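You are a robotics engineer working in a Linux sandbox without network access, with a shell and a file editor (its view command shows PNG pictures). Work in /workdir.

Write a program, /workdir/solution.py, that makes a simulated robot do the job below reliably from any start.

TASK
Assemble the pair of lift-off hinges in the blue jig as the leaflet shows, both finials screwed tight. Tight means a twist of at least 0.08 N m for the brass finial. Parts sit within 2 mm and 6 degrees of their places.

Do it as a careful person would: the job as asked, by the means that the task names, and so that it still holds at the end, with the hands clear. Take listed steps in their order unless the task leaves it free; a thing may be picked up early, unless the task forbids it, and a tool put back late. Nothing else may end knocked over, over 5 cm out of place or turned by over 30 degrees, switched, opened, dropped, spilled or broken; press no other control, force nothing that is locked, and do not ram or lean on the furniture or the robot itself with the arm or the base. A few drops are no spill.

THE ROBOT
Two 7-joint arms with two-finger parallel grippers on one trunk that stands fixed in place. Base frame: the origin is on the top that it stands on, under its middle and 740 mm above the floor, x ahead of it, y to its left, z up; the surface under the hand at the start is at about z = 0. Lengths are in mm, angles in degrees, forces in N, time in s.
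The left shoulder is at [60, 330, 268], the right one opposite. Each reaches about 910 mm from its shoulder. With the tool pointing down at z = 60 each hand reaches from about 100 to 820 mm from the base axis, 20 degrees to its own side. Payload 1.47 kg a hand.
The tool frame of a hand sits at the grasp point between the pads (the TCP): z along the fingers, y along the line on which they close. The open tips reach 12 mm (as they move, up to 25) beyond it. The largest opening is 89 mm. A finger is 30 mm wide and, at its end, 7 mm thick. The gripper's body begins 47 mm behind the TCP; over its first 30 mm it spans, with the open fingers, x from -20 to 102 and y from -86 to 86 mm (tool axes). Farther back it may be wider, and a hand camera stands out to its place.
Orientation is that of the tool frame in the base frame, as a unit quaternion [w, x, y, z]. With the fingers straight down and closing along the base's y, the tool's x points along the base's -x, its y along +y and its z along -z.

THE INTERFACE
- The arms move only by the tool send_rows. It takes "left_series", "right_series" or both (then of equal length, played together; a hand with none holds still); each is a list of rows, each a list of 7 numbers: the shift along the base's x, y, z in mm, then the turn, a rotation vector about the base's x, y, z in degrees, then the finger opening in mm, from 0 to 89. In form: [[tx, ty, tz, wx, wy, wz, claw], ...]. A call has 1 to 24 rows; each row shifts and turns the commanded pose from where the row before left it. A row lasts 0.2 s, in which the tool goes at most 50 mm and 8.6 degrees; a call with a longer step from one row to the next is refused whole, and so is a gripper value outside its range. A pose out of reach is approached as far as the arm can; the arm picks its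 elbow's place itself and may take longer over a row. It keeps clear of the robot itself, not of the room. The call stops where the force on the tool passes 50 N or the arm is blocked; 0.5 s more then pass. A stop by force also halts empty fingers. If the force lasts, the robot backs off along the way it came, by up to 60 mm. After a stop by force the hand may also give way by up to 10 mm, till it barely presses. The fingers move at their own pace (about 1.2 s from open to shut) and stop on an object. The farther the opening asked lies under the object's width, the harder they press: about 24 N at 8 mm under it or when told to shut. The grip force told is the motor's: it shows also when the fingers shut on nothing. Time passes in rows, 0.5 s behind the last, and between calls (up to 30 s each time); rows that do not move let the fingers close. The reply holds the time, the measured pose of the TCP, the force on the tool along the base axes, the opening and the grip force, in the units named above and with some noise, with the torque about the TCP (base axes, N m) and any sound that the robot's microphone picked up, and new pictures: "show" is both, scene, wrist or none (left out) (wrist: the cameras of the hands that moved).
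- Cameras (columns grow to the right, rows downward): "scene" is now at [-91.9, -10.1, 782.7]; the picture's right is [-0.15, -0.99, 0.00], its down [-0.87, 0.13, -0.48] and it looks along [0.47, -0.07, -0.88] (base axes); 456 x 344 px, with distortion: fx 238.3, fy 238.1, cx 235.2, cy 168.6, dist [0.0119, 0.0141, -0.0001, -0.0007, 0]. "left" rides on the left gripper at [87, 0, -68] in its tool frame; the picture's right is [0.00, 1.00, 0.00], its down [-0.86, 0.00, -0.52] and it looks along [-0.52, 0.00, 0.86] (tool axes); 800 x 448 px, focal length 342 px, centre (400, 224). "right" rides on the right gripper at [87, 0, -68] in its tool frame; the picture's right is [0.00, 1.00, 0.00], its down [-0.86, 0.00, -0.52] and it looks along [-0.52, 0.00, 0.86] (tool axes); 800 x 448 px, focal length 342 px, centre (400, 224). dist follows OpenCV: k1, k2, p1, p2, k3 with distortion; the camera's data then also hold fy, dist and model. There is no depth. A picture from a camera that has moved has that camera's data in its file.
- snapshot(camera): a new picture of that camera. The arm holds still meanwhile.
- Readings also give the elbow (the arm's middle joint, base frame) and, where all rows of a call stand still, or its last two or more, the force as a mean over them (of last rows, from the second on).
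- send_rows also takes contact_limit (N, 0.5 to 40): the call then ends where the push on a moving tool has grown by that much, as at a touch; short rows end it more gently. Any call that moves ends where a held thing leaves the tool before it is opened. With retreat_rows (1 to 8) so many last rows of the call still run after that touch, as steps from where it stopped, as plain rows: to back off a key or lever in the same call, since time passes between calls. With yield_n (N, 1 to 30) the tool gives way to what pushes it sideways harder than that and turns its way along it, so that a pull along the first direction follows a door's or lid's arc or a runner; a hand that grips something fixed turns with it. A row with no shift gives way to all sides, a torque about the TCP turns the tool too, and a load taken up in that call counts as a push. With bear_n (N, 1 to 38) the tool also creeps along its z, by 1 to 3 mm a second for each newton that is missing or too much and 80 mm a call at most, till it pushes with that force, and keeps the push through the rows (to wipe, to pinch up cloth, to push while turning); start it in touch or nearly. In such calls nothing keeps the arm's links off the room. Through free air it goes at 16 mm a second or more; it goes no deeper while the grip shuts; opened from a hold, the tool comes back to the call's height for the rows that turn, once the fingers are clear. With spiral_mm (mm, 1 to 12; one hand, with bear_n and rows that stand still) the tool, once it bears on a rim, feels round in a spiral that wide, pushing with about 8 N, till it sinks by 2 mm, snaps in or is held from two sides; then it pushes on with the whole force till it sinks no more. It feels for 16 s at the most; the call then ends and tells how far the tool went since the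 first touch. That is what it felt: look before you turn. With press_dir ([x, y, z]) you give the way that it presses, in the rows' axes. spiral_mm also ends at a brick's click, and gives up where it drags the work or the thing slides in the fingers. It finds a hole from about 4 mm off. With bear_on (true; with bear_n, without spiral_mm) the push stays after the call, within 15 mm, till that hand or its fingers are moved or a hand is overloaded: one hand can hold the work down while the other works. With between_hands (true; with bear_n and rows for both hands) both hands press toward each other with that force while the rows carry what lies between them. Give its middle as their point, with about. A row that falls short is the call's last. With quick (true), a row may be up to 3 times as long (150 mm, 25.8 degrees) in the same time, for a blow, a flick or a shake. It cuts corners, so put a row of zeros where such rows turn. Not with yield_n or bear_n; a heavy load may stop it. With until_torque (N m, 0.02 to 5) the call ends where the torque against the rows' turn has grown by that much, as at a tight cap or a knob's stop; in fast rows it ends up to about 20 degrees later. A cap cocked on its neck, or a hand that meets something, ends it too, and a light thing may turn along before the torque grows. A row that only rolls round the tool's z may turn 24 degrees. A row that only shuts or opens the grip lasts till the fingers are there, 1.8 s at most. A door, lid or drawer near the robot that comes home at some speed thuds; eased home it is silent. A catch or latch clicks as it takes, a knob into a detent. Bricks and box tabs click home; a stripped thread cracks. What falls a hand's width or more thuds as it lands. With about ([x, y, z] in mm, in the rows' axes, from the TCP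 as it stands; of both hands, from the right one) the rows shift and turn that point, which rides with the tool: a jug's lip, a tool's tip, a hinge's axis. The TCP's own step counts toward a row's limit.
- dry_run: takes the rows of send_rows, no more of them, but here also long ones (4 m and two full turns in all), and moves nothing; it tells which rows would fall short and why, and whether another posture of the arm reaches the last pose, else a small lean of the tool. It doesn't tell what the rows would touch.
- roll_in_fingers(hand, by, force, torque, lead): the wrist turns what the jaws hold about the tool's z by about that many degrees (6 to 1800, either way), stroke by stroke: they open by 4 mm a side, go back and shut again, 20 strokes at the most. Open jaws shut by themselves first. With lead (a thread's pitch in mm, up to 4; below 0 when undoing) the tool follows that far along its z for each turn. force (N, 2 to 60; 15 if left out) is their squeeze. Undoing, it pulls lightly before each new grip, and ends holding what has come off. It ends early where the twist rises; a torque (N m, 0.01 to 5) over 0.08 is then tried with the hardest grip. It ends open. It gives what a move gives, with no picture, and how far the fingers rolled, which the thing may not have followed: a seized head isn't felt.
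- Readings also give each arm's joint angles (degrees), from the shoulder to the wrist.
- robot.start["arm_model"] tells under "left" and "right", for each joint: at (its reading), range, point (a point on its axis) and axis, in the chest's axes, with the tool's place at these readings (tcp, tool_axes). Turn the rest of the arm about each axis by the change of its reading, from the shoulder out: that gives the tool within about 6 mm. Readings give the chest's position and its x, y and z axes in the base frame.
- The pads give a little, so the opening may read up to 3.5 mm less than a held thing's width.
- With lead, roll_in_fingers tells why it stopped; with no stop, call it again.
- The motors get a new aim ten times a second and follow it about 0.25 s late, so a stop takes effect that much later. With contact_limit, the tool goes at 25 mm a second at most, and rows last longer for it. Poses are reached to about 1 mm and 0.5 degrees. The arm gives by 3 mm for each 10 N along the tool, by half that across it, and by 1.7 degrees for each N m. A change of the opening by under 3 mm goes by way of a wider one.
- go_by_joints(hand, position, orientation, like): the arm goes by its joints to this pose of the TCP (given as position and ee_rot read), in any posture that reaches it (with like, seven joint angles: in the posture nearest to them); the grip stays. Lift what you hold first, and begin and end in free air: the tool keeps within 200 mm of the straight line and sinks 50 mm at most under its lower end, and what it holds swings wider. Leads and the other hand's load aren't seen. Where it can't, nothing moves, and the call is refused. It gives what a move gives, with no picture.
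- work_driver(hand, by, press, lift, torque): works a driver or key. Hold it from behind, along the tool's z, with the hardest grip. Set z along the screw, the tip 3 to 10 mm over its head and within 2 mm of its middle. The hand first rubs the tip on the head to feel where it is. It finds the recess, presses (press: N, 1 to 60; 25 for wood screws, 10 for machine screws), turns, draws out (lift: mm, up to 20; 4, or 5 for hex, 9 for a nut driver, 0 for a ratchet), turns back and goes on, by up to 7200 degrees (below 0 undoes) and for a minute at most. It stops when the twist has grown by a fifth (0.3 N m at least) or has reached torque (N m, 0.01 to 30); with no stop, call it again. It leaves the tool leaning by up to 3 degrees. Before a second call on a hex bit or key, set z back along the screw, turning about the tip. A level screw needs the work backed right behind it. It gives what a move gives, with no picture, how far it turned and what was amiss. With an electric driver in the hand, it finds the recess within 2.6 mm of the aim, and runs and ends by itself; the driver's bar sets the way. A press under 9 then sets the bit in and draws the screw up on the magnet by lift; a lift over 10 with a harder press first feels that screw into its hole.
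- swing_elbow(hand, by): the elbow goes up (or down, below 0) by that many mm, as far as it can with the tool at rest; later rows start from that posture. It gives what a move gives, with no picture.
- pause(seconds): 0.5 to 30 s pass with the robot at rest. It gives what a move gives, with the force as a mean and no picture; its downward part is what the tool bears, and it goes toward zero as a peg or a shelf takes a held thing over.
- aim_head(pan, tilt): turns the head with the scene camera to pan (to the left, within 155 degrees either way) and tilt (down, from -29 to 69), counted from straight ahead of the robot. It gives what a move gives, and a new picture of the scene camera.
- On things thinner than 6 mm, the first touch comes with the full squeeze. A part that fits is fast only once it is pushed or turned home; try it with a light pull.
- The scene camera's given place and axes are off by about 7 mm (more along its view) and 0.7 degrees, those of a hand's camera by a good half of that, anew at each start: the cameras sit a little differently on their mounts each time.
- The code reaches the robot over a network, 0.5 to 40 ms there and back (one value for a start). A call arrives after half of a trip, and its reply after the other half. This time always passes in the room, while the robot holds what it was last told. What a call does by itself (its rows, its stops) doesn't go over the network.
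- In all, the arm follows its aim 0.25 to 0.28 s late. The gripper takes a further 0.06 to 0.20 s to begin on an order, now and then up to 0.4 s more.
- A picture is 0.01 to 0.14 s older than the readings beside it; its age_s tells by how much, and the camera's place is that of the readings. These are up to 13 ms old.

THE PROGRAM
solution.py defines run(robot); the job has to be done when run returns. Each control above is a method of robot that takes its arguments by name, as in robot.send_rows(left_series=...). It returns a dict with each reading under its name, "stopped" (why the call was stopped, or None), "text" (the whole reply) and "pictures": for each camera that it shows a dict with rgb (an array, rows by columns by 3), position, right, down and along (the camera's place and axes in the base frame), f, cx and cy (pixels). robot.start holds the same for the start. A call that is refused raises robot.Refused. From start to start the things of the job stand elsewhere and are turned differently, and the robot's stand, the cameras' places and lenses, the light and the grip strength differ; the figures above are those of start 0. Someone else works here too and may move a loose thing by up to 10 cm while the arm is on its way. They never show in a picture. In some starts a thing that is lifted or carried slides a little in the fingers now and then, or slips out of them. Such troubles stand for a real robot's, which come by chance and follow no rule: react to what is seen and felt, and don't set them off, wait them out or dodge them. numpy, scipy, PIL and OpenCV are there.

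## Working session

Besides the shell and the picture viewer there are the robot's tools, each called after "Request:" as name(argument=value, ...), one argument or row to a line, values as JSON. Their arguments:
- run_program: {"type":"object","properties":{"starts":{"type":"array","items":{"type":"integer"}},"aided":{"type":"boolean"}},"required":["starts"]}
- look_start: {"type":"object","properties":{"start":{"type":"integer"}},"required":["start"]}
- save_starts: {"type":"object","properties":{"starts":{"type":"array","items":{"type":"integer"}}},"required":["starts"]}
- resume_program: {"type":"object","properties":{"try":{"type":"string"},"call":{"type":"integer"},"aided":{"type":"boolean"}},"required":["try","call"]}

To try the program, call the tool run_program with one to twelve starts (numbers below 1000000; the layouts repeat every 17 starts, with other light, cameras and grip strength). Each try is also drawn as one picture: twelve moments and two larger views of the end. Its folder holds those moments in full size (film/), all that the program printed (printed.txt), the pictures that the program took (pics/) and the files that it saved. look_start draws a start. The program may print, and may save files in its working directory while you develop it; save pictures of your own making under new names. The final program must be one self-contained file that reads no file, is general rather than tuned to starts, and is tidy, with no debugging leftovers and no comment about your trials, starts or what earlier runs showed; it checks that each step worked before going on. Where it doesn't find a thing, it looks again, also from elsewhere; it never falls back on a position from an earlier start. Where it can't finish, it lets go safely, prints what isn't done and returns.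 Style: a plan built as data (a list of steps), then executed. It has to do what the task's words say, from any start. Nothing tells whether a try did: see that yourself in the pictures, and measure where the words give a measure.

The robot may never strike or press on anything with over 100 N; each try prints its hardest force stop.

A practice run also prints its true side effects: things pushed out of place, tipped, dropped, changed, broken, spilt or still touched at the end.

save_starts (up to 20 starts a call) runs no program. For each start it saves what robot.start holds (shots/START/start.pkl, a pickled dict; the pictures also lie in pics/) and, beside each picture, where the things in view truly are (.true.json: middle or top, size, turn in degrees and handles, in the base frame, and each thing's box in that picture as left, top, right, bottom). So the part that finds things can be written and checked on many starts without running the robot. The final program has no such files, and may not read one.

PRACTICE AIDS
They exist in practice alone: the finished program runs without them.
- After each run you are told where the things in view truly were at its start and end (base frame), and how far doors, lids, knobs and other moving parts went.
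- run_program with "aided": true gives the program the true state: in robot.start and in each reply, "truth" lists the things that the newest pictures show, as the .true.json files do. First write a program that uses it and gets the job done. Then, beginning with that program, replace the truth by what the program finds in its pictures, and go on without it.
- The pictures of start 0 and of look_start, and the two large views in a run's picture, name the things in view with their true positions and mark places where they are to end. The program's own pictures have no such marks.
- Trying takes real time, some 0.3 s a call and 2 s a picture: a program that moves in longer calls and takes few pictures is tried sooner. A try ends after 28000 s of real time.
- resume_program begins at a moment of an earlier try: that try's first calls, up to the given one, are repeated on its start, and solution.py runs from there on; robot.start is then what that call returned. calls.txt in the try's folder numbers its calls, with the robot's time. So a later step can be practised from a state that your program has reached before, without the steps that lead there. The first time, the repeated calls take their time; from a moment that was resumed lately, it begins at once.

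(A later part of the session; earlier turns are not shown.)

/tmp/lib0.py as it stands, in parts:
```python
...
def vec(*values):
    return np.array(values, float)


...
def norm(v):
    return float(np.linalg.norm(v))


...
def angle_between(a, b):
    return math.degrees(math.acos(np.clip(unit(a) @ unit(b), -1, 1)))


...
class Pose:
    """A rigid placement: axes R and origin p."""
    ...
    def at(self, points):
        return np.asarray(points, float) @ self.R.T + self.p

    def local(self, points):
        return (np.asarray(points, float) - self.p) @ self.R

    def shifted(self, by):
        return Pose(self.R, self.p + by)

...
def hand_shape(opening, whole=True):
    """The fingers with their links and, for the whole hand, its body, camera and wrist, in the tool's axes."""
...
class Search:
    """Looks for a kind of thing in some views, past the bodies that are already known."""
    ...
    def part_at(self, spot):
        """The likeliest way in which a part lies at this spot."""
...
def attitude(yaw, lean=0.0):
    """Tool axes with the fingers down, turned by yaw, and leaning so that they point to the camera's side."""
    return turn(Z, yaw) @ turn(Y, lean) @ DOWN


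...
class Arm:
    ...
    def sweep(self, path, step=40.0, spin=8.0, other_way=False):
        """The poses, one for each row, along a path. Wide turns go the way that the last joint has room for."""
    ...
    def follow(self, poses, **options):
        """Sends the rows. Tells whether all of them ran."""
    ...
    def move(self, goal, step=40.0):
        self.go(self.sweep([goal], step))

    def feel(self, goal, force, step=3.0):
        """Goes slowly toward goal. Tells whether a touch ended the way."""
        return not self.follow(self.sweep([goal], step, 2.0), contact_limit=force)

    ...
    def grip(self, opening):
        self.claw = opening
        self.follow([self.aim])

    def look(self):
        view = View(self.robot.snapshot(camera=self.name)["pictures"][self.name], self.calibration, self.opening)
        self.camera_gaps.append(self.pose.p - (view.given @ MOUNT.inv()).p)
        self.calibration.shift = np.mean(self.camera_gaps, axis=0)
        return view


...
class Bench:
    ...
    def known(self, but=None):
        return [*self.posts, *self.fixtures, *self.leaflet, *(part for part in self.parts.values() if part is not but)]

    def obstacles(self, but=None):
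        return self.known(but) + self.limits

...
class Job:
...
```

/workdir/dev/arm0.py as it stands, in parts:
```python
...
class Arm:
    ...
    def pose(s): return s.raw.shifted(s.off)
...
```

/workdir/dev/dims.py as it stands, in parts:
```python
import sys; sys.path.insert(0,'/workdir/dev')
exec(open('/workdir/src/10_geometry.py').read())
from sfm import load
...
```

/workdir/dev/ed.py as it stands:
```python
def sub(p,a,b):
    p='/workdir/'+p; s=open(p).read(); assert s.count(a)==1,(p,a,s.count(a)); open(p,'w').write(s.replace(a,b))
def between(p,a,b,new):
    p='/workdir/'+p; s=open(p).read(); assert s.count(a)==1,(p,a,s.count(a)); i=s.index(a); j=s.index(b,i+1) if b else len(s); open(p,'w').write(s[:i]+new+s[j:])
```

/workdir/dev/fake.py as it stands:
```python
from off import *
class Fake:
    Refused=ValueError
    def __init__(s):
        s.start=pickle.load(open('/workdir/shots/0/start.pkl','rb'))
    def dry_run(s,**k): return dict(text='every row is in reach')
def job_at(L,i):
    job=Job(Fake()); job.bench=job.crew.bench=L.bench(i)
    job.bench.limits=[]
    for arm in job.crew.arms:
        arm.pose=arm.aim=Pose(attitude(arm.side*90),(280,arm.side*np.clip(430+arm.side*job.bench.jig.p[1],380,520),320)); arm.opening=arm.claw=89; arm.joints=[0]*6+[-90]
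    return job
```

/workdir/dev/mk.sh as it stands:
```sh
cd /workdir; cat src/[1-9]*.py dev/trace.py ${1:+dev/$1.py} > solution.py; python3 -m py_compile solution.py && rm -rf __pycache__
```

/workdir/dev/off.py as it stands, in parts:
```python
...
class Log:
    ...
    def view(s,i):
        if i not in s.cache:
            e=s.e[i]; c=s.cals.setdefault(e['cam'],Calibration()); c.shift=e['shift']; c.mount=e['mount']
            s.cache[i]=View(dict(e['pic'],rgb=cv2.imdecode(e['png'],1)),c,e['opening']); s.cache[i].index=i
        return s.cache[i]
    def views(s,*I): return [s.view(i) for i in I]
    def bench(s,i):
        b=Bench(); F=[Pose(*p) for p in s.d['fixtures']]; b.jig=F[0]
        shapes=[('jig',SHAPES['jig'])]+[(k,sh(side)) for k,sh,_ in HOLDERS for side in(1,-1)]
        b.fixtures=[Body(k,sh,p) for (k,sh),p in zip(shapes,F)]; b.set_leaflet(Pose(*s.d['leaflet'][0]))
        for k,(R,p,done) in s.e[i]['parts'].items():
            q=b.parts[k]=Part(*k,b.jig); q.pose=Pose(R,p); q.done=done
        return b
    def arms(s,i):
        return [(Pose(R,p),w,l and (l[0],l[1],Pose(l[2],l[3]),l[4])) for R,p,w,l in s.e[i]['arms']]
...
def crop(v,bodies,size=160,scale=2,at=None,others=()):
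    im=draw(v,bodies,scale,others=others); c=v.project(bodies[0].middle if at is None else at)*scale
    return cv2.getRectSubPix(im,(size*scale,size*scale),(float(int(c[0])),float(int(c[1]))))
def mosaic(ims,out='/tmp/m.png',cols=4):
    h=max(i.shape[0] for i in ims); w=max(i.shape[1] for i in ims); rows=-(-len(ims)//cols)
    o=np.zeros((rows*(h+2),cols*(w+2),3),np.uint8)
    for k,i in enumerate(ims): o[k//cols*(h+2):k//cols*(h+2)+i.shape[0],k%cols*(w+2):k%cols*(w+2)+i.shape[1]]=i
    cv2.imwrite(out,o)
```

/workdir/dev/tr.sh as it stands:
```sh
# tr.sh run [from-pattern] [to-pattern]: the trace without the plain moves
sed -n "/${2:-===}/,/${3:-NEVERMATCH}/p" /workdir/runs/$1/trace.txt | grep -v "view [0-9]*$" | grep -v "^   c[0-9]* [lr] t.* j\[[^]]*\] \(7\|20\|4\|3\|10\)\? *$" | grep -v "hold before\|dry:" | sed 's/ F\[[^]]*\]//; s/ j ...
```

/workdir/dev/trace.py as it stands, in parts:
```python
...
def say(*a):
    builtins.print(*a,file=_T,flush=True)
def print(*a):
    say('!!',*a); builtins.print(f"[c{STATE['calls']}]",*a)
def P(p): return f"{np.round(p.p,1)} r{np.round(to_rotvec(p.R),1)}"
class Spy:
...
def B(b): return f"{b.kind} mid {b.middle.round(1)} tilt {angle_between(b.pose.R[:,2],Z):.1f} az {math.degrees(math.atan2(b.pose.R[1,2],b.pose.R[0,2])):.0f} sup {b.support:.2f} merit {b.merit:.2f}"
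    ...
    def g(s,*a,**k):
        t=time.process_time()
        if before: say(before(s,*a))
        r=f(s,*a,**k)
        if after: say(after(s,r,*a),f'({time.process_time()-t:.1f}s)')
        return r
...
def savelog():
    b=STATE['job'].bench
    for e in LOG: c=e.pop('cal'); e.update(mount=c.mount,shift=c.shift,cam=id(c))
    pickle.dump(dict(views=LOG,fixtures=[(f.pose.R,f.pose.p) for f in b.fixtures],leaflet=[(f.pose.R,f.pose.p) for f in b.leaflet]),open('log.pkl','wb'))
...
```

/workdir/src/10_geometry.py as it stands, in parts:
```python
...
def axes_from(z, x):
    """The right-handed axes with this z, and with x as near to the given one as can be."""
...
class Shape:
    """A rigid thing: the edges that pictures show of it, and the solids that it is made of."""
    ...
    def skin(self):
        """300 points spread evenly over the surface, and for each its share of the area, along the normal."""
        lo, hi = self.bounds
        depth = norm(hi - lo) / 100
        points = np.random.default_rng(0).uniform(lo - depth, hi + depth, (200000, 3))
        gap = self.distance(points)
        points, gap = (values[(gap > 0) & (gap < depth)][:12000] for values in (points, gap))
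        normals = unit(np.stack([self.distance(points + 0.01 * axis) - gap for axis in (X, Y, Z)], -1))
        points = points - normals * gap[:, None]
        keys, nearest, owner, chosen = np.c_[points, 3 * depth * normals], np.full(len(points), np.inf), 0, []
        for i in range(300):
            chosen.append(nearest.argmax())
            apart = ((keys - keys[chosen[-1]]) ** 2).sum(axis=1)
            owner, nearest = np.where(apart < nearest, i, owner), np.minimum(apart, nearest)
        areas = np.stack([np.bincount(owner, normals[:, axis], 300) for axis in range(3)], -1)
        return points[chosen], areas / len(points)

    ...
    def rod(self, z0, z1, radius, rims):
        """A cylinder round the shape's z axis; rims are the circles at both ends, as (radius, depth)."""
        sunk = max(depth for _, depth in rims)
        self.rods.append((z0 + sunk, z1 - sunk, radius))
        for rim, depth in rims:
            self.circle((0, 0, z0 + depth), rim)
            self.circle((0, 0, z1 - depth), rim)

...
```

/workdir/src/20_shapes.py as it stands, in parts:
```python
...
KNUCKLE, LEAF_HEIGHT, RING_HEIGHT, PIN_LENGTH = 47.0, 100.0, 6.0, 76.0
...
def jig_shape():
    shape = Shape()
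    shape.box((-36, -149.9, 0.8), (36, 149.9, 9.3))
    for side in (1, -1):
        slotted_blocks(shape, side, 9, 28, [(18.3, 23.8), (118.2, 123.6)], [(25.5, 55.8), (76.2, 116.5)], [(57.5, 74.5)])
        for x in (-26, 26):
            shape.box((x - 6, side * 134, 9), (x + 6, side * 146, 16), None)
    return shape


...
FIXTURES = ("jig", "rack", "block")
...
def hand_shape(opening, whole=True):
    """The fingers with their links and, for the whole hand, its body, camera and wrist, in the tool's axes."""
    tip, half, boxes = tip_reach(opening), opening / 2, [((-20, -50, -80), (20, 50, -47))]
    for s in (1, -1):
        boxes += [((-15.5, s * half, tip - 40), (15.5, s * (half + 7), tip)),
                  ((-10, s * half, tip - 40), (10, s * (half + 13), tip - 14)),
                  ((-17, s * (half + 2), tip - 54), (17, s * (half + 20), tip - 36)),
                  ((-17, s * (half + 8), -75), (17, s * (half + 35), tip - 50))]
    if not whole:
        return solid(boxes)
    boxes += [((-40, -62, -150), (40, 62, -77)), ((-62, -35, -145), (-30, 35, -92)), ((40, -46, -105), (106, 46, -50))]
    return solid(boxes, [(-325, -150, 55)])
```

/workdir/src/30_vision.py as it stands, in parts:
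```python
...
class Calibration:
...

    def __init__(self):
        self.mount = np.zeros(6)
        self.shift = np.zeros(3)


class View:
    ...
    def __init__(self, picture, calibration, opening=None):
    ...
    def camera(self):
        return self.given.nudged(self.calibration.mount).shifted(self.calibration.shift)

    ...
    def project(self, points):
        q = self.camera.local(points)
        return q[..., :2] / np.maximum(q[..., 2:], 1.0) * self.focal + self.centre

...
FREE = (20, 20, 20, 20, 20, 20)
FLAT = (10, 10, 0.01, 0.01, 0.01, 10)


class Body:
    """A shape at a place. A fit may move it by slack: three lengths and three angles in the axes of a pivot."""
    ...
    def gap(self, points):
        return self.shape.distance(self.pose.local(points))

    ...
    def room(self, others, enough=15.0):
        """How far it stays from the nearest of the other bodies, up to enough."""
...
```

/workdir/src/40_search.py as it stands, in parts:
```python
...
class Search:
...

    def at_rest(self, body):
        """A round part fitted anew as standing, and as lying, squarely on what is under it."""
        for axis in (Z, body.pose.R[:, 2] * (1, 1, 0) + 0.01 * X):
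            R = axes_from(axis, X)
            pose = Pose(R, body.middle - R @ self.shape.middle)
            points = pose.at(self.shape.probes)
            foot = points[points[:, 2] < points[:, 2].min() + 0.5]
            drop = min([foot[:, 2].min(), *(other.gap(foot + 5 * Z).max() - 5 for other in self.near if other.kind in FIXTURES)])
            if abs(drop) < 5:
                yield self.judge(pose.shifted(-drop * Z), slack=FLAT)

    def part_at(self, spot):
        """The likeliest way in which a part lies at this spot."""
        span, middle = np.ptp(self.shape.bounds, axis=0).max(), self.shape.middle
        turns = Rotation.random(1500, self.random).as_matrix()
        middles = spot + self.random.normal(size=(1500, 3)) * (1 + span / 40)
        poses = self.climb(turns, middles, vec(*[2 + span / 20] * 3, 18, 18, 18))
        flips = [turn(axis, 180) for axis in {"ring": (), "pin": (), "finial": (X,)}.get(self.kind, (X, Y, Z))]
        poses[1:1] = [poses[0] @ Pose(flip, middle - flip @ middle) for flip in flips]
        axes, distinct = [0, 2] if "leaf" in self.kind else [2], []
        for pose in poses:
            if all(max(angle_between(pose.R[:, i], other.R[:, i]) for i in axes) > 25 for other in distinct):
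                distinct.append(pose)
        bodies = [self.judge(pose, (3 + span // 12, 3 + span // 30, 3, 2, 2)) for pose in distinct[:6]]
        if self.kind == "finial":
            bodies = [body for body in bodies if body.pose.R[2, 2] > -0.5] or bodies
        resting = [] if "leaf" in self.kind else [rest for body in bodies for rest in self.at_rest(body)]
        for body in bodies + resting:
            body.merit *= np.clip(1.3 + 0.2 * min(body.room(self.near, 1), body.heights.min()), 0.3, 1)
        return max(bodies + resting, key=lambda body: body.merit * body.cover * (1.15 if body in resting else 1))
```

```bash
cd /workdir && W=200 sh dev/tr.sh 024_start13 "=== seat \['right door" | grep -v "judge\|spot" | head -40;  W=200 sh dev/tr.sh 024_start10 "=== make_room \['right door" "=== seat" | head -40; W=200 sh dev/tr.sh 024_start10 "=== seat \['right door" | head -12
```

```text
=== seat ['right door leaf'] c237 real 337
- take
 c242 r t323.4 n6 p[ 318.2 -192.9 74.6] y202 l20 e[ 1.9 0.9 20.3] w43.9 7 TOUCH 
!! seat: the right hand met something on its way
- find right door leaf
 recognise True door leaf mid [ 283.7 -172.2 10.9] tilt 95.2 az 158 | true [284, -172, 10] yaw -111.0 tilt 95 
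- take
 c260 r t355.9 n6 p[ 316.1 -195.5 72.1] y203 l20 e[-0.4 -1.1 17.1] w44.0 7 TOUCH 
!! seat: the right hand met something on its way
 recognise True door leaf mid [ 284.2 -172.3 10.4] tilt 94.7 az 158 | true [284, -172, 10] yaw -111.0 tilt 95 
 recognise True finial mid [418.2 134.6 13.3] tilt 0.1 az 37 | true [417, 135, 13] yaw -82.0 tilt 0 
 recognise True finial mid [ 413.6 -256.2 13.2] tilt 0.1 az -166 | true [414, -256, 13] yaw -50.0 tilt 0 
- take
 c307 r t412.4 n6 p[ 316.8 -195.3 73.4] y202 l20 e[-0.5 -1.2 19. ] w43.7 7 TOUCH 
!! seat: the right hand met something on its way
- find right door leaf
 recognise True door leaf mid [ 284.3 -172.5 11.6] tilt 95.8 az 158 | true [284, -172, 10] yaw -111.0 tilt 95 
- take
 c327 r t448.8 n7 p[ 309.6 -189.6 37.5] y202 l20 e[0.3 1. 3.2] w43.9 4 TOUCH 
 clasp right use 1 cost 1.43 hold [ 11.1 -23.8 23.8] r[-72.7 -84.9 55.8]
!! seat: the fingers did not shut on the right door leaf as they should
- find right door leaf
 recognise True door leaf mid [ 283.5 -173.6 6.1] tilt 89.9 az 150 | true [284, -173, 5] yaw -120.0 tilt 90 
- take
!! seat: no arm finds a way there
 recognise True door leaf mid [ 283.4 -173.4 5.2] tilt 89.7 az 150 | true [284, -173, 5] yaw -120.0 tilt 90 
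 recognise True finial mid [417.4 134.6 13.7] tilt 0.1 az 42 | true [417, 135, 13] yaw -82.0 tilt 0 
 recognise True finial mid [ 413.8 -256.2 13. ] tilt 0.3 az -163 | true [414, -256, 13] yaw -50.0 tilt 0 
- take
!! seat: no arm finds a way there
 unwind right from [ 281. -452. 319.] [62.8, -81.9, -37.1, 133, -42.5, 118.4, -57.1]
 unwound c386 t526.4 [-5.2, -47.4, -14.8, 138.6, -11.1, 88, -105.1] None 
- find right door leaf
 recognise True door leaf mid [ 283.4 -173.2 6.1] tilt 89.8 az 150 | true [284, -173, 5] yaw -120.0 tilt 90 
- take
!! seat: no arm finds a way there
- find right door leaf
 recognise True door leaf mid [ 283.6 -172.9 6.6] tilt 89.8 az 150 | true [284, -173, 5] yaw -120.0 tilt 90 
- take
!! seat: no arm finds a way there
=== make_room ['right door leaf'] c107 real 172
- take
 judge [31] door leaf mid [216.3 15.7 6. ] tilt 90.0 az -100 sup 0.71 merit 0.70 moved [ 0.4 0.7 -0. ]
 c114 r t162.1 n4 p[211.1 32.3 26.1] y100 l0 e[-0.2 -1.5 0.4] w43.9 4 TOUCH 
 clasp right use 1 cost 0.28 hold [33. 23.8 17.4] r[ 63.1 -73. -63.1]
 c116 r t164.6 n1 p[213.1 34.4 32. ] y100 l0 e[2. 2.1 4.7] w0.0 stopped in row 1 (right hand): the held thing left the tool; the commanded pose is now the measured one 
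!! make_room: the fingers did not shut on the right door leaf as they should
- find right door leaf
 judge [34, 33, 32] door leaf mid [221.6 16.3 5.4] tilt 89.6 az -103 sup 0.73 merit 0.72 moved [ 5.3 0.6 -0.6]
 spot [217. 8. 12.] [33, 34, 32] door leaf mid [221.6 16.3 5.4] tilt 89.6 az -103 sup 0.74 merit 0.72
 recognise True door leaf mid [221.6 16.3 5.4] tilt 89.6 az -103 | true [222, 17, 5] yaw 167.0 tilt 90 
=== seat ['left frame leaf'] c129 real 202
=== seat ['right door leaf'] c424 real 575
- take
!! seat: no arm finds a way there
- find right door leaf
 judge [96, 94, 95] door leaf mid [221.5 16.5 5.7] tilt 89.9 az -103 sup 0.76 merit 0.64 moved [-0.2 0.2 -0.1]
 recognise True door leaf mid [221.5 16.5 5.7] tilt 89.9 az -103 | true [222, 17, 5] yaw 167.0 tilt 90 
- take
!! seat: no arm finds a way there
 judge [107, 101, 106, 100] door leaf mid [221.6 16.4 6. ] tilt 89.7 az -103 sup 0.79 merit 0.78 moved [ 0.1 -0.2 0.4]
 spot [220. 13. 21.] [107, 101, 106, 100] door leaf mid [221.6 16.4 6. ] tilt 89.7 az -103 sup 0.79 merit 0.78
 recognise True door leaf mid [221.6 16.4 6. ] tilt 89.7 az -103 | true [222, 17, 5] yaw 167.0 tilt 90 
 judge [105, 107, 101, 106, 100] finial mid [178.5 12.9 13.5] tilt 0.2 az -54 sup 0.62 merit 0.57 moved [-0.2 0.1 -0. ]
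```

```bash
cd /workdir && cat > dev/g1.py <<'E'
from fake import *
L=Log('024_start0'); b=L.bench(34); p=b.parts['ring',1]
V=L.views(31,32,33)
ims=[crop(v,[p],100,3,others=b.known(p)) for v in V]+[crop(L.view(46),[p],100,3,others=b.known(p))]
L=Log('024_start2'); b=L.bench(100); p=b.parts['finial',-1]; print(B(p))
I=[i for i in range(95,112) if norm(L.view(i).camera.p-p.middle)<260][:4]; print(I)
ims+=[crop(v,[p],100,3,others=b.known(p)) for v in L.views(*I)]
L=Log('024_start13'); b=L.bench(50); p=b.parts['door leaf',-1]; print(B(p))
I=[i for i in range(44,60) if norm(L.view(i).camera.p-p.middle)<260][:4]; print(I)
ims+=[crop(v,[p],300,1,others=b.known(p)) for v in L.views(*I)]
mosaic(ims)
E
python3 dev/g1.py; W=200 sh dev/tr.sh 024_start2 "=== make_room" "=== seat" | head -30;  W=200 sh dev/tr.sh 024_start13 "=== make_room" "=== seat" | head
```

```text
finial mid [321.8 -77.   22.4] tilt 48.0 az -108 sup 0.00 merit 0.00
[99, 104, 105, 106]
door leaf mid [ 283.7 -172.2   10.9] tilt 95.2 az 158 sup 0.00 merit 0.00
[46, 47, 48, 49]
=== make_room ['left finial'] c45 real 84
=== make_room ['right finial'] c45 real 87
=== make_room ['left door leaf'] c45 real 93
=== make_room ['right door leaf'] c45 real 94
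=== seat ['left frame leaf'] c45 real 96
=== make_room ['left finial'] c45 real 86
=== make_room ['right finial'] c45 real 88
=== make_room ['left door leaf'] c45 real 90
=== make_room ['right door leaf'] c45 real 92
=== seat ['left frame leaf'] c45 real 94
```

View /tmp/m.png

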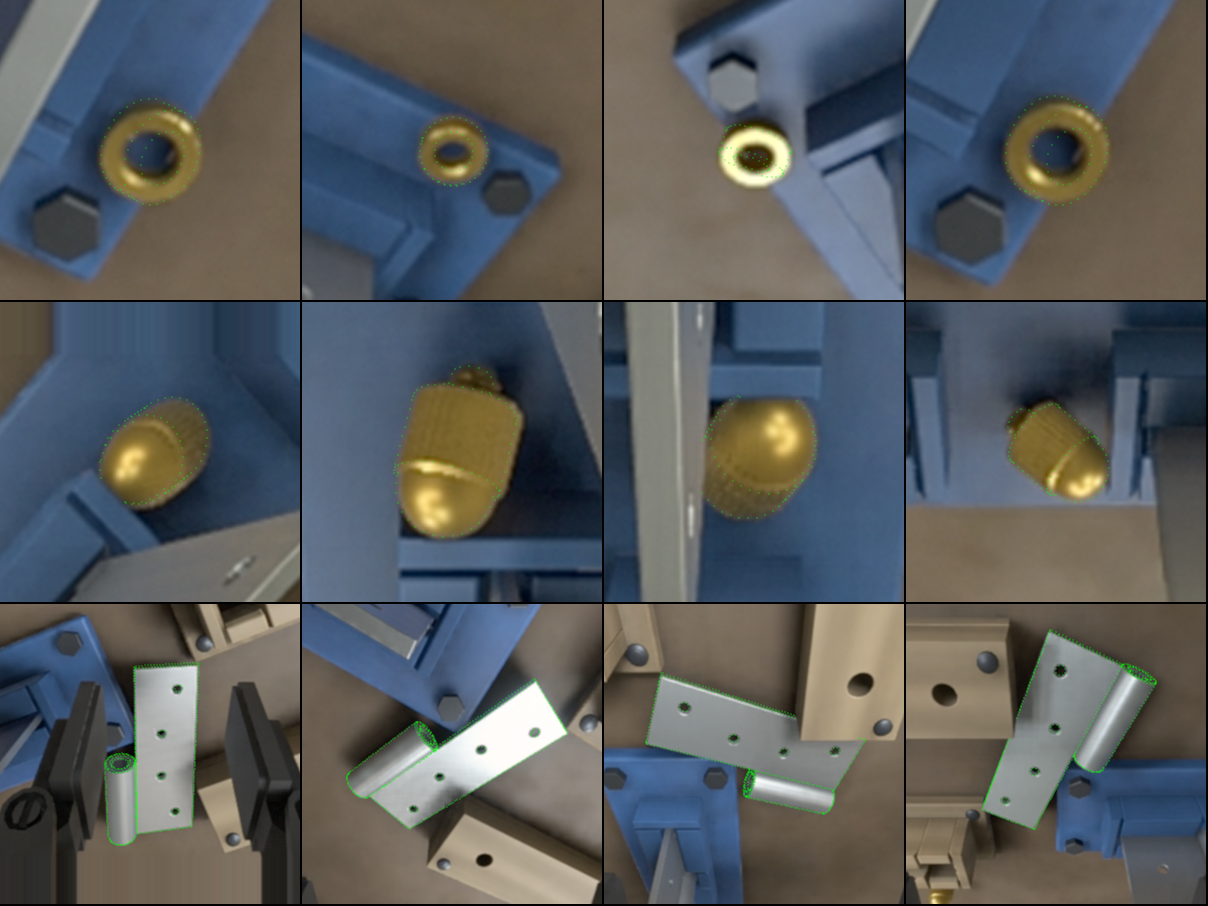

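```bash
cd /workdir && grep -n "^   c2\(3[89]\|4[0-3]\) \|^   c25[6-9] \|^   c260 \|^   c32[4-9] \|^   c330 " runs/024_start13/trace.txt | cut -c1-220; cat > dev/g2.py <<'E'
from fake import *
L=Log('024_start13'); b=L.bench(46); p=b.parts['door leaf',-1]
T=L.arms(46)[1][0]; print(P(T), T.R)
T=Pose(T.R,(318.2,-192.9,74.6))
h=Body('hand',hand_shape(44),T)
for o in b.obstacles(p):
    r=h.room([o],30)
    if r<30:
        pts=o.pose.at(o.shape.probes); g=h.gap(pts); print(o.kind,round(r,1),pts[g.argmin()].round(),T.local(pts[g.argmin()]).round(), g.min().round(1))
E
python3 dev/g2.py; ls runs/024_start13 runs/024_start13/film | head -30
```

```text
332:   c239 r t316.7 n1 p[328.8  20.  169.5] y90 l0 e[-1.1  1.  -0.5] F[0.5, -0.6, 0.9] w43.9 j[21, -2, 31, 129, 1, 52, -38]  
333:   c240 r t320.8 n18 p[ 317.2 -193.1   81.7] y202 l20 e[-0.2  1.3  0.4] F[0.0, 0.9, -0.4] w43.9 j[1, -32, 46, 173, 12, 23, 56]  
334:   c241 view 46
336:   c242 r t323.4 n6 p[ 318.2 -192.9   74.6] y202 l20 e[ 1.9  0.9 20.3] F[-1.0, 0.1, -0.1] w43.9 j[30, -23, 3, 171, -38, 24, 89] 7 TOUCH 
339:   c243 r t324.7 n4 p[ 316.1 -193.9  155.5] y202 l20 e[-2.1 -1.   0.1] F[0.3, -0.5, 0.1] w43.9 j[39, -40, -1, 167, -25, 46, 76]  
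351:   c256 r t347.2 n1 p[ 281.8 -173.3  100. ] y0 l15 e[-0.2 -1.7  0. ] F[0.5, 0.1, 0.2] w44.0 j[80, -49, -48, 172, -62, 52, -96]  
352:   c258 r t354.3 n30 p[ 315.5 -195.8   80.3] y203 l20 e[-1.1 -1.4 -1.7] F[1.1, 0.3, -0.1] w44.0 j[34, -25, 0, 172, -40, 28, 91]  
353:   c259 view 50
355:   c260 r t355.9 n6 p[ 316.1 -195.5   72.1] y203 l20 e[-0.4 -1.1 17.1] F[-0.3, -1.6, 1.5] w44.0 j[32, -23, 0, 172, -42, 24, 93] 7 TOUCH 
416:   c324 view 67
418:   c325 r t445.5 n6 p[ 308.5 -193.1   53.4] y202 l21 e[-0.8 -2.5 -1.9] F[-0.7, -0.7, 0.5] w43.9 j[39, -18, -7, 171, -54, 24, 104] 7  
419:   c326 r t446.7 n3 p[ 309.  -189.9   43.3] y202 l20 e[-0.3  0.7  0. ] F[-0.3, 0.0, 0.1] w43.9 j[37, -14, -6, 170, -59, 21, 108] 7  
420:   c327 r t448.8 n7 p[ 309.6 -189.6   37.5] y202 l20 e[0.3 1.  3.2] F[0.6, -0.1, 1.2] w43.9 j[36, -12, -5, 170, -62, 20, 111] 4 TOUCH 
421:   c328 r t449.5 n1 p[ 309.3 -190.8   38.5] y202 l20 e[-0.3 -1.2 -0.2] F[0.2, 0.5, -0.3] w43.9 j[36, -12, -6, 170, -62, 20, 111]  
423:   c329 r t450.8 n1 p[ 309.7 -190.3   38.6] y202 l21 e[ 0.1 -0.7 -0.1] F[-0.3, -0.1, 0.1] w0.0 j[36, -12, -5, 170, -63, 20, 112]  
424:   c330 r t452.3 n1 p[ 309.7 -190.2   38.6] y202 l21 e[ 0.1 -0.6 -0.1] F[-0.1, 0.2, 0.5] w43.5 j[36, -12, -5, 170, -63, 20, 112]  
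[ 317.2 -193.1   81.7] r[170.5 -33.3  29.4] [[ 0.87 -0.38  0.31]
 [-0.35 -0.93 -0.13]
 [ 0.34  0.   -0.94]]
jig 27.4 [ 321. -144.   28.] [-30. -46.  39.] 27.4
rack 20.8 [ 333. -223.   36.] [11. 22. 44.] 20.8
frame leaf -0.4 [ 328. -136.  110.] [  1. -57. -37.] -0.4
runs/024_start13:
calls.txt
film
film.png
log.pkl
pics
printed.txt
solution.py
trace.txt

runs/024_start13/film:
00_0s.png
01_18s.png
02_71s.png
03_94s.png
04_116s.png
05_148s.png
06_198s.png
07_248s.png
08_306s.png
09_383s.png
10_480s.png
11_574s.png
```

```bash
cd /workdir && cat > dev/g3.py <<'E'
from fake import *
L=Log('024_start0'); b=L.bench(34); p=b.parts['ring',1]
V=L.views(31,32,33)
S=Search('ring',V,b.known(p),vec(296,48,11))
j=Search.judge
def judge(s,pose,*a,**k):
    r=j(s,pose,*a,**k); print(pose.at(s.shape.middle).round(1),round(angle_between(pose.R[:,2],Z)),k.get('slack',[0])[0],B(r),round(r.cover,2),round(r.room(s.near,1),1)); return r
Search.judge=judge
print(B(S.part_at(vec(296,48,11))))
for z in (9,9.5,10,10.5,11): S.judge(Pose(None,(298.7,50,z)),slack=FLAT)
S.judge(Pose(None,(298.7,50,10)))
E
python3 dev/g3.py
```

```text
[297.8  50.9  11.9] 75 0 ring mid [298.   50.5  13.8] tilt 73.9 az -86 sup 0.50 merit 0.40 0.14 -3.6
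[297.8  51.3  11.1] 73 0 ring mid [297.6  51.2  12.1] tilt 62.8 az -26 sup 0.50 merit 0.40 0.17 -4.0
[297.6  52.   10.8] 84 0 ring mid [297.2  52.4   9.8] tilt 73.2 az -55 sup 0.55 merit 0.43 0.12 -3.6
[297.1  50.7  12.7] 110 0 ring mid [297.5  51.5  10.7] tilt 115.5 az 106 sup 0.59 merit 0.46 0.11 -4.1
[297.6  50.8  13.1] 39 0 ring mid [298.5  50.   14. ] tilt 38.9 az -150 sup 0.60 merit 0.47 0.12 -1.8
[298.   50.5  11.2] 0 10 ring mid [297.9  50.5  11.2] tilt 0.0 az 116 sup 0.55 merit 0.42 0.01 -1.0
[298.   50.5  17.2] 90 10 ring mid [298.8  50.9  17.2] tilt 90.0 az -94 sup 0.41 merit 0.30 0.0 0.0
[297.6  51.2  10.7] 0 10 ring mid [297.8  50.8  10.7] tilt 0.0 az -93 sup 0.56 merit 0.42 0.0 -1.5
[297.2  52.4   9.6] 0 10 ring mid [297.5  51.3   9.6] tilt 0.0 az -72 sup 0.51 merit 0.38 0.0 -2.6
[297.5  51.5  10.2] 0 10 ring mid [297.6  51.2  10.2] tilt 0.0 az -71 sup 0.54 merit 0.40 0.0 -2.0
[298.5  50.   11.4] 0 10 ring mid [298.1  50.1  11.5] tilt 0.0 az 90 sup 0.55 merit 0.41 0.0 -0.8
[298.5  50.   17.2] 90 10 ring mid [298.5  50.1  17.2] tilt 90.0 az -145 sup 0.42 merit 0.30 0.0 0.0
ring mid [298.5  50.   14. ] tilt 38.9 az -150 sup 0.60 merit 0.44
[298.7  50.   12. ] 0 10 ring mid [298.2  49.9  12. ] tilt 0.0 az 77 sup 0.63 merit 0.47 0.0 -0.2
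[298.7  50.   12.5] 0 10 ring mid [298.2  49.9  12.5] tilt 0.0 az 151 sup 0.64 merit 0.48 0.01 0.3
[298.7  50.   13. ] 0 10 ring mid [298.3  49.9  13. ] tilt 0.0 az 104 sup 0.71 merit 0.53 0.0 0.8
[298.7  50.   13.5] 0 10 ring mid [298.4  49.9  13.5] tilt 0.0 az 179 sup 0.75 merit 0.55 0.0 1
[298.7  50.   14. ] 0 10 ring mid [298.5  49.9  14. ] tilt 0.0 az -63 sup 0.75 merit 0.56 0.0 1
[298.7  50.   13. ] 0 0 ring mid [298.4  49.9  13.5] tilt 0.3 az -163 sup 0.75 merit 0.55 0.0 1
```

```bash
cd /workdir && cat dev/x1.py; grep -n "^12[0-9]\b" runs/024_start10/calls.txt | cut -c1-150; grep -n "c12[0-9] " runs/024_start10/trace.txt | cut -c1-150; grep -n "c16[0-9] " runs/024_start0/trace.txt | cut -c1-150;  head -5 runs/024_start10/calls.txt | cut -c1-200
```

```text
def run(robot):
    robot=Spy(robot); job=Job(robot); R=job.crew.arms[1]; R.claw=0
    R.look()
    for i in range(8):
        R.feel(R.aim.shifted(3*Z),20,5); R.look(); say([(t['centre'],t['yaw'],t['tilt'],t['foot_top_z']) for t in STATE['truth'] if 'door' in t['name']], R.last['right_finger_force'])
    savelog()
120:120 169.5 s dry_run
121:121 171.2 s send_rows
122:122 171.2 s snapshot
123:123 171.3 s dry_run
124:124 175.1 s send_rows
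125:125 175.1 s snapshot
126:126 175.2 s dry_run
127:127 180.5 s send_rows
128:128 181.7 s send_rows
129:129 181.7 s snapshot
123:   c121 r t171.2 n6 p[208.3  -1.6 101.3] y120 l0 e[ 1.6 -0.6  1.3] F[-0.1, 0.3, 0.2] w88.6 j[-6, -27, 73, 148, 36, 47, -21]  
124:   c122 view 32
125:   c124 r t175.1 n16 p[220.6  13.7 100.9] y210 l15 e[0.5 0.1 0.9] F[0.1, 0.2, -0.2] w88.6 j[-27, -33, 82, 141, 56, 62, 47]  
126:   c125 view 33
127:   c128 r t181.7 n27 p[214.1  18.3 101.6] y30 l15 e[1.5 0.4 1.6] F[-0.2, -0.4, 0.4] w88.6 j[-6, -12, 79, 143, -3, 43, -75]  
128:   c129 view 34
132:=== seat ['left frame leaf'] c129 real 202
222:   c160 view 31
223:   c162 l t216.3 n15 p[255.7  21.3 165.4] y30 l15 e[-0.8  1.2  0.4] F[-0.3, 0.0, 0.5] w88.6 j[28, -18, 36, 144, -6, 52, -83]  
224:   c163 view 32
225:   c166 l t223.3 n29 p[326.2  90.2 165. ] y240 l15 e[-0.4 -0.   0. ] F[0.1, 0.1, 0.3] w88.6 j[-11, -24, 43, 145, 37, 59, 68]  
226:   c167 view 33
232:   c169 l t231.2 n21 p[280.8 381.3 322. ] y90 l0 e[0.8 1.3 2. ] F[0.3, 0.8, 0.2] w88.6 j[14, -54, -16, 141, -13, 92, -86]  
1 0.1 s dry_run
2 3.4 s send_rows
3 3.5 s dry_run
4 6.8 s send_rows
5 6.8 s snapshot
```

```bash
cd /workdir && cat > dev/x2.py <<'E'
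def run(robot):
    robot=Spy(robot); job=Job(robot)
    R=min(job.crew.arms,key=lambda a:a.pose.p[2])
    def truth(kind,p):
        R.look(); say([(t['centre'],t['yaw'],t['tilt']) for t in STATE['truth'] if kind in t['name'] and norm(vec(*t['centre'])-p)<90], R.last[R.name+'_wrist_force'], R.pose.p)
    def drag(top,yaw,d,kind,force):
        R.move(Pose(attitude(yaw*R.side),top+70*Z)); R.grip(0); truth(kind,top)
        R.feel(R.aim.shifted(-35*Z),3,5); R.feel(R.aim.shifted(-25*Z),3,1.5)
        R.follow(R.sweep([R.aim.shifted(d)],2.5),bear_n=force); say(R.last['text'][:300]); R.aim=R.pose
        R.move(R.aim.shifted(60*Z),15); R.grip(60); truth(kind,top)
    if R.name=='right':
        drag(vec(214,16,6),100,vec(-20,0,0),'door',3)
        drag(vec(200,16,6),100,vec(-20,0,0),'door',8)
    else:
        drag(vec(292,50,16),180,vec(-22,0,0),'ring',3)
    savelog()
E
sh dev/mk.sh x2; python3 - <<'E'
import sys; sys.path.insert(0,'/workdir/dev')
from fake import *
L=Log('024_start10'); b=L.bench(40); p=b.parts['door leaf',-1]; print(p.pose.p,p.pose.R)
E
```

```text
[248.32  61.48   7.59] [[-0.96  0.15 -0.23]
 [ 0.22 -0.04 -0.97]
 [-0.16 -0.99  0.01]]
```

Request:
resume_program(
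  try="024_start10",
  call=129,
  aided=true,
)

```text
start 10: the program ran to its end; ended at 207 s after 18 calls; force stops 0; side effects: none; picture: runs/025_start10/film.png
truly, at the start (base frame, mm): frame leaf middle [300.0, 269.0, 58.0], turned 90.0 degrees; door leaf middle [109.0, 138.0, 5.0], turned -6.0 degrees; frame leaf middle [300.0, -209.0, 58.0], turned -90.0 degrees; door leaf middle [216.0, 15.0, 5.0], turned 170.0 degrees; brass finial middle [305.0, -359.0, 8.0], turned 52.0 degrees; leaflet middle [536.0, 94.0, 133.0], turned -90.0 degrees
truly, at the end (base frame, mm): frame leaf middle [300.0, 269.0, 58.0], turned 90.0 degrees; door leaf middle [109.0, 138.0, 5.0], turned -6.0 degrees; door leaf middle [221.0, 17.0, 5.0], turned 170.0 degrees; brass finial middle [154.0, 16.0, 8.0], turned 80.0 degrees; grooved roller middle [260.0, 560.0, 9.0], turned -90.0 degrees; black bridge plate middle [350.0, 620.0, 21.0], turned -90.0 degrees; grooved roller middle [192.0, 595.0, 9.0], turned -90.0 degrees; grooved roller middle [260.0, 630.0, 9.0], turned -90.0 degrees; leaflet middle [536.0, 94.0, 133.0], turned -90.0 degrees; grooved roller middle [192.0, 665.0, 9.0], turned -90.0 degrees; grooved roller middle [260.0, 700.0, 9.0], turned -90.0 degrees
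```

Request:
resume_program(
  try="024_start0",
  call=167,
  aided=true,
)

```text
start 0: the program ran to its end; ended at 238 s after 9 calls; force stops 0; side effects: none; picture: runs/026_start0/film.png
truly, at the start (base frame, mm): frame leaf middle [350.0, 169.0, 58.0], turned 90.0 degrees; steel pivot pin middle [245.0, 125.0, 46.0], turned -90.0 degrees; door leaf middle [271.0, 269.0, 7.0], turned 69.0 degrees; frame leaf middle [350.0, -309.0, 58.0], turned -90.0 degrees; steel pivot pin middle [245.0, -265.0, 46.0], turned -90.0 degrees; door leaf middle [373.0, -471.0, 5.0], turned -67.0 degrees; brass finial middle [408.0, 295.0, 13.0], turned -129.0 degrees; brass finial middle [446.0, -269.0, 13.0], turned 63.0 degrees; leaflet middle [590.0, -154.0, 133.0], turned -95.0 degrees
truly, at the end (base frame, mm): frame leaf middle [330.0, 16.0, 60.0], turned 90.0 degrees; steel pivot pin middle [330.0, -5.0, 60.0], turned -134.0 degrees; brass bearing ring middle [289.0, 49.0, 8.0], turned -100.0 degrees; door leaf middle [271.0, 269.0, 7.0], turned 69.0 degrees; frame leaf middle [330.0, -157.0, 60.0], turned -91.0 degrees; door leaf middle [373.0, -471.0, 5.0], turned -67.0 degrees; brass finial middle [446.0, -269.0, 13.0], turned 63.0 degrees; leaflet middle [590.0, -154.0, 133.0], turned -95.0 degrees; guide pillar middle [185.0, -770.0, 54.0], turned -90.0 degrees; hole punch middle [135.0, -770.0, 29.0], turned -90.0 degrees; grooved roller middle [310.0, 460.0, 9.0], turned -90.0 degrees; guide pillar middle [185.0, -830.0, 54.0], turned -90.0 degrees; black thumb screw middle [83.0, -785.0, 28.0], turned -90.0 degrees
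```

```bash
cd /workdir && cut -c1-330 runs/025_start10/trace.txt | grep -v view | sed 's/ j\[[^]]*\]//'; cut -c1-330 runs/026_start0/trace.txt | grep -v view | sed 's/ j\[[^]]*\]//'
```

```text
   c1 r t183.7 n9 p[215.1  16.   74.6] y100 l1 e[ 1.1  0.  -1.4] F[0.3, -1.0, -0.2] w88.7  
   c2 r t185.6 n1 p[215.   16.   74.5] y100 l1 e[ 1.   0.  -1.5] F[0.0, -0.2, -0.4] w0.0  
[([221.0, 17.0, 5.0], 170.0, 90)] [0.0, -0.2, -0.4] [215.   16.   74.5]
   c4 r t187.6 n7 p[213.8  15.4  39.8] y100 l1 e[-0.2 -0.6 -1.2] F[0.1, 0.4, 0.0] w0.0 3  
   c5 r t189.7 n17 p[213.9  15.3  30.7] y100 l1 e[-0.1 -0.7 14.7] F[-1.1, -0.6, 0.7] w0.0 3 TOUCH 
   c6 r t191.9 n8 p[194.4  15.2  27.8] y100 l1 e[ 0.5 -0.1 -2.9] F[0.6, 0.0, 0.1] w0.0 3  
time: 191.9
left_position: [280.4, 459.6, 318.5]
left_ee_rot: [0.001, 0.708, -0.706, 0.0]
left_wrist_force: [-0.4, 0.1, 0.7]
left_ft_torque: [0.02, 0.01, 0.0]
left_width: 88.8
left_finger_force: 0.0
left_joint angles: [52.7, -75.1, -38.1, 133.8, -39.9, 111.8, -65.7]
left_elbow: [-78.6, 565.9, 381.7]
   c7 r t193.2 n4 p[193.8  16.1  87.1] y100 l0 e[-0.6  0.9 -0.7] F[0.3, -0.1, 0.2] w0.0  
   c8 r t194.9 n1 p[193.9  16.2  87. ] y100 l0 e[-0.5  1.  -0.8] F[-0.7, 0.0, 0.7] w59.6  
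[([221.0, 17.0, 5.0], 170.0, 90)] [-0.7, 0.0, 0.7] [193.9  16.2  87. ]
   c10 r t195.9 n1 p[200.7  16.8  75.3] y100 l0 e[ 0.7  0.8 -0.7] F[-0.1, 1.7, -0.7] w59.6  
   c11 r t197.5 n1 p[200.2  16.9  75. ] y100 l0 e[ 0.2  0.9 -1. ] F[-0.1, 0.3, 0.1] w0.0  
[([221.0, 17.0, 5.0], 170.0, 90)] [-0.1, 0.3, 0.1] [200.2  16.9  75. ]
   c13 r t199.5 n7 p[200.9  15.3  40.8] y100 l0 e[ 0.9 -0.7 -0.2] F[0.1, -0.1, -0.4] w0.0 3  
   c14 r t202.1 n17 p[199.8  16.1  28.3] y100 l0 e[-0.2  0.1 12.3] F[-1.5, -0.5, 1.5] w0.0 3 TOUCH 
   c15 r t204.2 n8 p[182.1  16.8  24.3] y100 l0 e[ 2.3  0.7 -4. ] F[4.9, -0.4, 7.2] w0.0 8  
time: 204.2
left_position: [280.3, 459.6, 318.5]
left_ee_rot: [0.001, 0.708, -0.706, 0.0]
left_wrist_force: [0.4, 0.0, -0.8]
left_ft_torque: [0.0, -0.02, 0.03]
left_width: 88.8
left_finger_force: 0.1
left_joint angles: [52.7, -75.1, -38.1, 133.8, -39.8, 111.8, -65.7]
left_elbow: [-78.6, 565.9, 381.7
   c16 r t205.6 n4 p[177.6  17.1  83.7] y100 l0 e[-4.5  0.3 -0.6] F[0.7, 0.3, 0.2] w0.0  
   c17 r t207.1 n1 p[177.7  17.5  83.7] y100 l0 e[-4.4  0.7 -0.6] F[0.4, 0.0, -0.3] w59.5  
[([221.0, 17.0, 5.0], 170.0, 90)] [0.4, 0.0, -0.3] [177.7  17.5  83.7]
   c1 l t226.3 n8 p[292.5  50.7  87.8] y180 l0 e[0.5 0.7 1.8] F[-0.1, -0.1, 0.0] w89.1  
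   c2 l t228.3 n1 p[292.5  51.2  87.6] y180 l0 e[0.5 1.2 1.6] F[0.4, -0.2, 1.1] w0.3  
[([300.0, 48.0, 13.0], -110.0, 180)] [0.4, -0.2, 1.1] [292.5  51.2  87.6]
   c4 l t230.2 n7 p[291.9  50.4  51.9] y180 l0 e[-0.1  0.4  0.9] F[-0.3, -0.1, 0.1] w0.3 3  
   c5 l t232.7 n17 p[292.7  50.5  40.4] y180 l0 e[ 0.7  0.5 14.4] F[0.7, 0.3, 1.2] w0.3 3 TOUCH 
   c6 l t235.1 n9 p[270.2  49.9  38.8] y180 l0 e[-0.5 -0.6 -1.6] F[-0.2, -0.2, -0.3] w0.3 3  
time: 235.1
left_position: [270.2, 49.9, 38.8]
left_ee_rot: [0.001, 1.0, -0.004, 0.002]
left_wrist_force: [-0.2, -0.2, -0.3]
left_ft_torque: [0.01, -0.01, -0.01]
left_width: 0.3
left_finger_force: 19.0
left_joint angles: [-6.8, 1.0, 59.6, 153.8, -2.2, 25.5, 54.4]
left_elbow: [96.4, 287.1, 558.3]
rig
   c7 l t236.4 n4 p[270.3  50.9  98.9] y180 l0 e[0.1 1.  0.1] F[0.3, -0.2, 0.4] w0.3  
   c8 l t237.9 n1 p[270.3  50.7  98.8] y180 l0 e[0.1 0.8 0. ] F[-0.2, -0.4, -0.5] w59.7  
[([289.0, 49.0, 8.0], -100.0, 115)] [-0.2, -0.4, -0.5] [270.3  50.7  98.8]
```

```bash
cd /workdir && cp -r src /tmp/src_024 && cat > /tmp/e.py <<'E'
import sys; sys.path.insert(0,'/workdir/dev')
from ed import *
sub('src/20_shapes.py',"(17, s * (half + 35), tip - 50))]","(17, s * (half + 43), tip - 50))]")
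sub('src/20_shapes.py',"""    shape = Shape()
    shape.rod(0, RING_HEIGHT, 7.9,""","""    shape = Shape(bore=4.5)
    shape.rod(0, RING_HEIGHT, 7.9,""")
sub('src/10_geometry.py',"""    def __init__(self):
        self.lines, self.circles, self.rods, self.domes, self.boxes = [], [], [], [], []
""","""    def __init__(self, bore=0.0):
        self.lines, self.circles, self.rods, self.domes, self.boxes = [], [], [], [], []
        self.bore = bore        # the radius of a hole along z that one can see through
""")
sub('src/10_geometry.py',"""        points, gap = (values[(gap > 0) & (gap < depth)][:12000] for values in (points, gap))
""","""        outside = (gap > 0) & (gap < depth) & (np.hypot(points[:, 0], points[:, 1]) >= self.bore)
        points, gap = points[outside][:12000], gap[outside][:12000]
""")
between('src/40_search.py',"    def at_rest(self, body):","    def part_at(",'''    def level_under(self, points):
        """The height of the table, or of the highest top of a fixture, that is under one of the points."""
        tops = [hi[2] + 0.7 for body in self.near if body.kind in FIXTURES for lo, hi in body.shape.boxes
                if np.all((body.pose.local(points) > (*lo[:2], hi[2] - 4)) & (body.pose.local(points) < (*hi[:2], 99)), axis=1).any()]
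        return max(tops, default=0)

    def at_rest(self, body):
        """A round part fitted anew as standing, and as lying, squarely on what is under it."""
        for axis in (Z, body.pose.R[:, 2] * (1, 1, 0) + 0.01 * X):
            R = axes_from(axis, X)
            pose = Pose(R, body.middle - R @ self.shape.middle)
            points = pose.at(self.shape.probes)
            foot = points[points[:, 2] < points[:, 2].min() + 0.5]
            drop = foot[:, 2].min() - self.level_under((foot + foot.mean(axis=0)) / 2)
            if abs(drop) < 5:
                yield self.judge(pose.shifted(-drop * Z), slack=RESTING)

''')
sub('src/30_vision.py',"FLAT = (10, 10, 0.01, 0.01, 0.01, 10)\n","FLAT = (10, 10, 0.01, 0.01, 0.01, 10)\nRESTING = (10, 10, 0.05, 0.01, 0.01, 10)\n")
E
python3 /tmp/e.py; python3 dev/g3.py
```

```text
[297.6  51.4  12.1] 70 0 ring mid [298.   50.6  13.4] tilt 55.9 az -38 sup 0.53 merit 0.43 0.26 -3.9
[297.3  51.1  12.2] 112 0 ring mid [298.2  50.3  13. ] tilt 126.0 az 136 sup 0.51 merit 0.41 0.22 -4.2
[298.2  50.6  12.4] 42 0 ring mid [298.4  50.   14.3] tilt 27.9 az -53 sup 0.63 merit 0.50 0.18 -1.2
[298.6  50.9  13.4] 69 0 ring mid [298.1  50.4  13.7] tilt 70.1 az -91 sup 0.53 merit 0.43 0.24 -4.0
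[298.   50.6  12.9] 0 10 ring mid [298.3  49.9  12.9] tilt 0.0 az 125 sup 0.70 merit 0.54 0.09 0.7
[298.   50.6  17.9] 90 10 ring mid [297.7  50.1  17.9] tilt 90.0 az -40 sup 0.43 merit 0.33 0.06 0.7
[298.2  50.3  12.9] 0 10 ring mid [298.3  49.9  12.9] tilt 0.0 az 118 sup 0.70 merit 0.54 0.09 0.7
[298.4  50.   12.9] 0 10 ring mid [298.3  49.9  12.9] tilt 0.0 az 123 sup 0.70 merit 0.54 0.09 0.7
[298.4  50.   17.9] 90 10 ring mid [298.1  49.8  17.9] tilt 90.0 az -47 sup 0.41 merit 0.32 0.06 0.7
[298.1  50.4  12.9] 0 10 ring mid [298.3  49.9  12.9] tilt 0.0 az 111 sup 0.70 merit 0.54 0.09 0.7
[298.1  50.4  17.9] 90 10 ring mid [298.4  50.7  17.9] tilt 90.0 az -95 sup 0.43 merit 0.31 0.0 0.7
ring mid [298.4  50.   14.3] tilt 27.9 az -53 sup 0.63 merit 0.50
[298.7  50.   12. ] 0 10 ring mid [298.2  49.9  12. ] tilt 0.0 az 77 sup 0.63 merit 0.49 0.09 -0.2
[298.7  50.   12.5] 0 10 ring mid [298.2  49.9  12.5] tilt 0.0 az 151 sup 0.64 merit 0.50 0.1 0.3
[298.7  50.   13. ] 0 10 ring mid [298.3  49.9  13. ] tilt 0.0 az 104 sup 0.71 merit 0.55 0.09 0.8
[298.7  50.   13.5] 0 10 ring mid [298.4  49.9  13.5] tilt 0.0 az 179 sup 0.75 merit 0.57 0.06 1
[298.7  50.   14. ] 0 10 ring mid [298.5  49.9  14. ] tilt 0.0 az -63 sup 0.75 merit 0.58 0.1 1
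[298.7  50.   13. ] 0 0 ring mid [298.4  49.9  13.5] tilt 0.3 az -163 sup 0.75 merit 0.57 0.07 1
```

```bash
cd /workdir && cat > dev/g4.py <<'E'
from fake import *
L=Log('024_start0'); b=L.bench(34); p=b.parts['ring',1]
V=L.views(31,32,33,46,47,48)
S=Search('ring',V,b.known(p),vec(298,50,13))
ims=[];ims2=[]
for v,m in zip(S.views,S.maps):
    c=v.project(vec(298.4,50,13)); c=(float(c[0]),float(c[1]))
    ims.append(cv2.resize(cv2.getRectSubPix(np.ascontiguousarray(v.rgb[...,::-1]),(60,60),c),None,fx=4,fy=4,interpolation=0))
    ims2.append(cv2.resize(cv2.getRectSubPix(np.dstack([(m*127+128).astype(np.uint8)]*3),(60,60),c),None,fx=4,fy=4,interpolation=0))
mosaic(ims+ims2,cols=5)
E
python3 dev/g4.py
```

```text
(no output)
```

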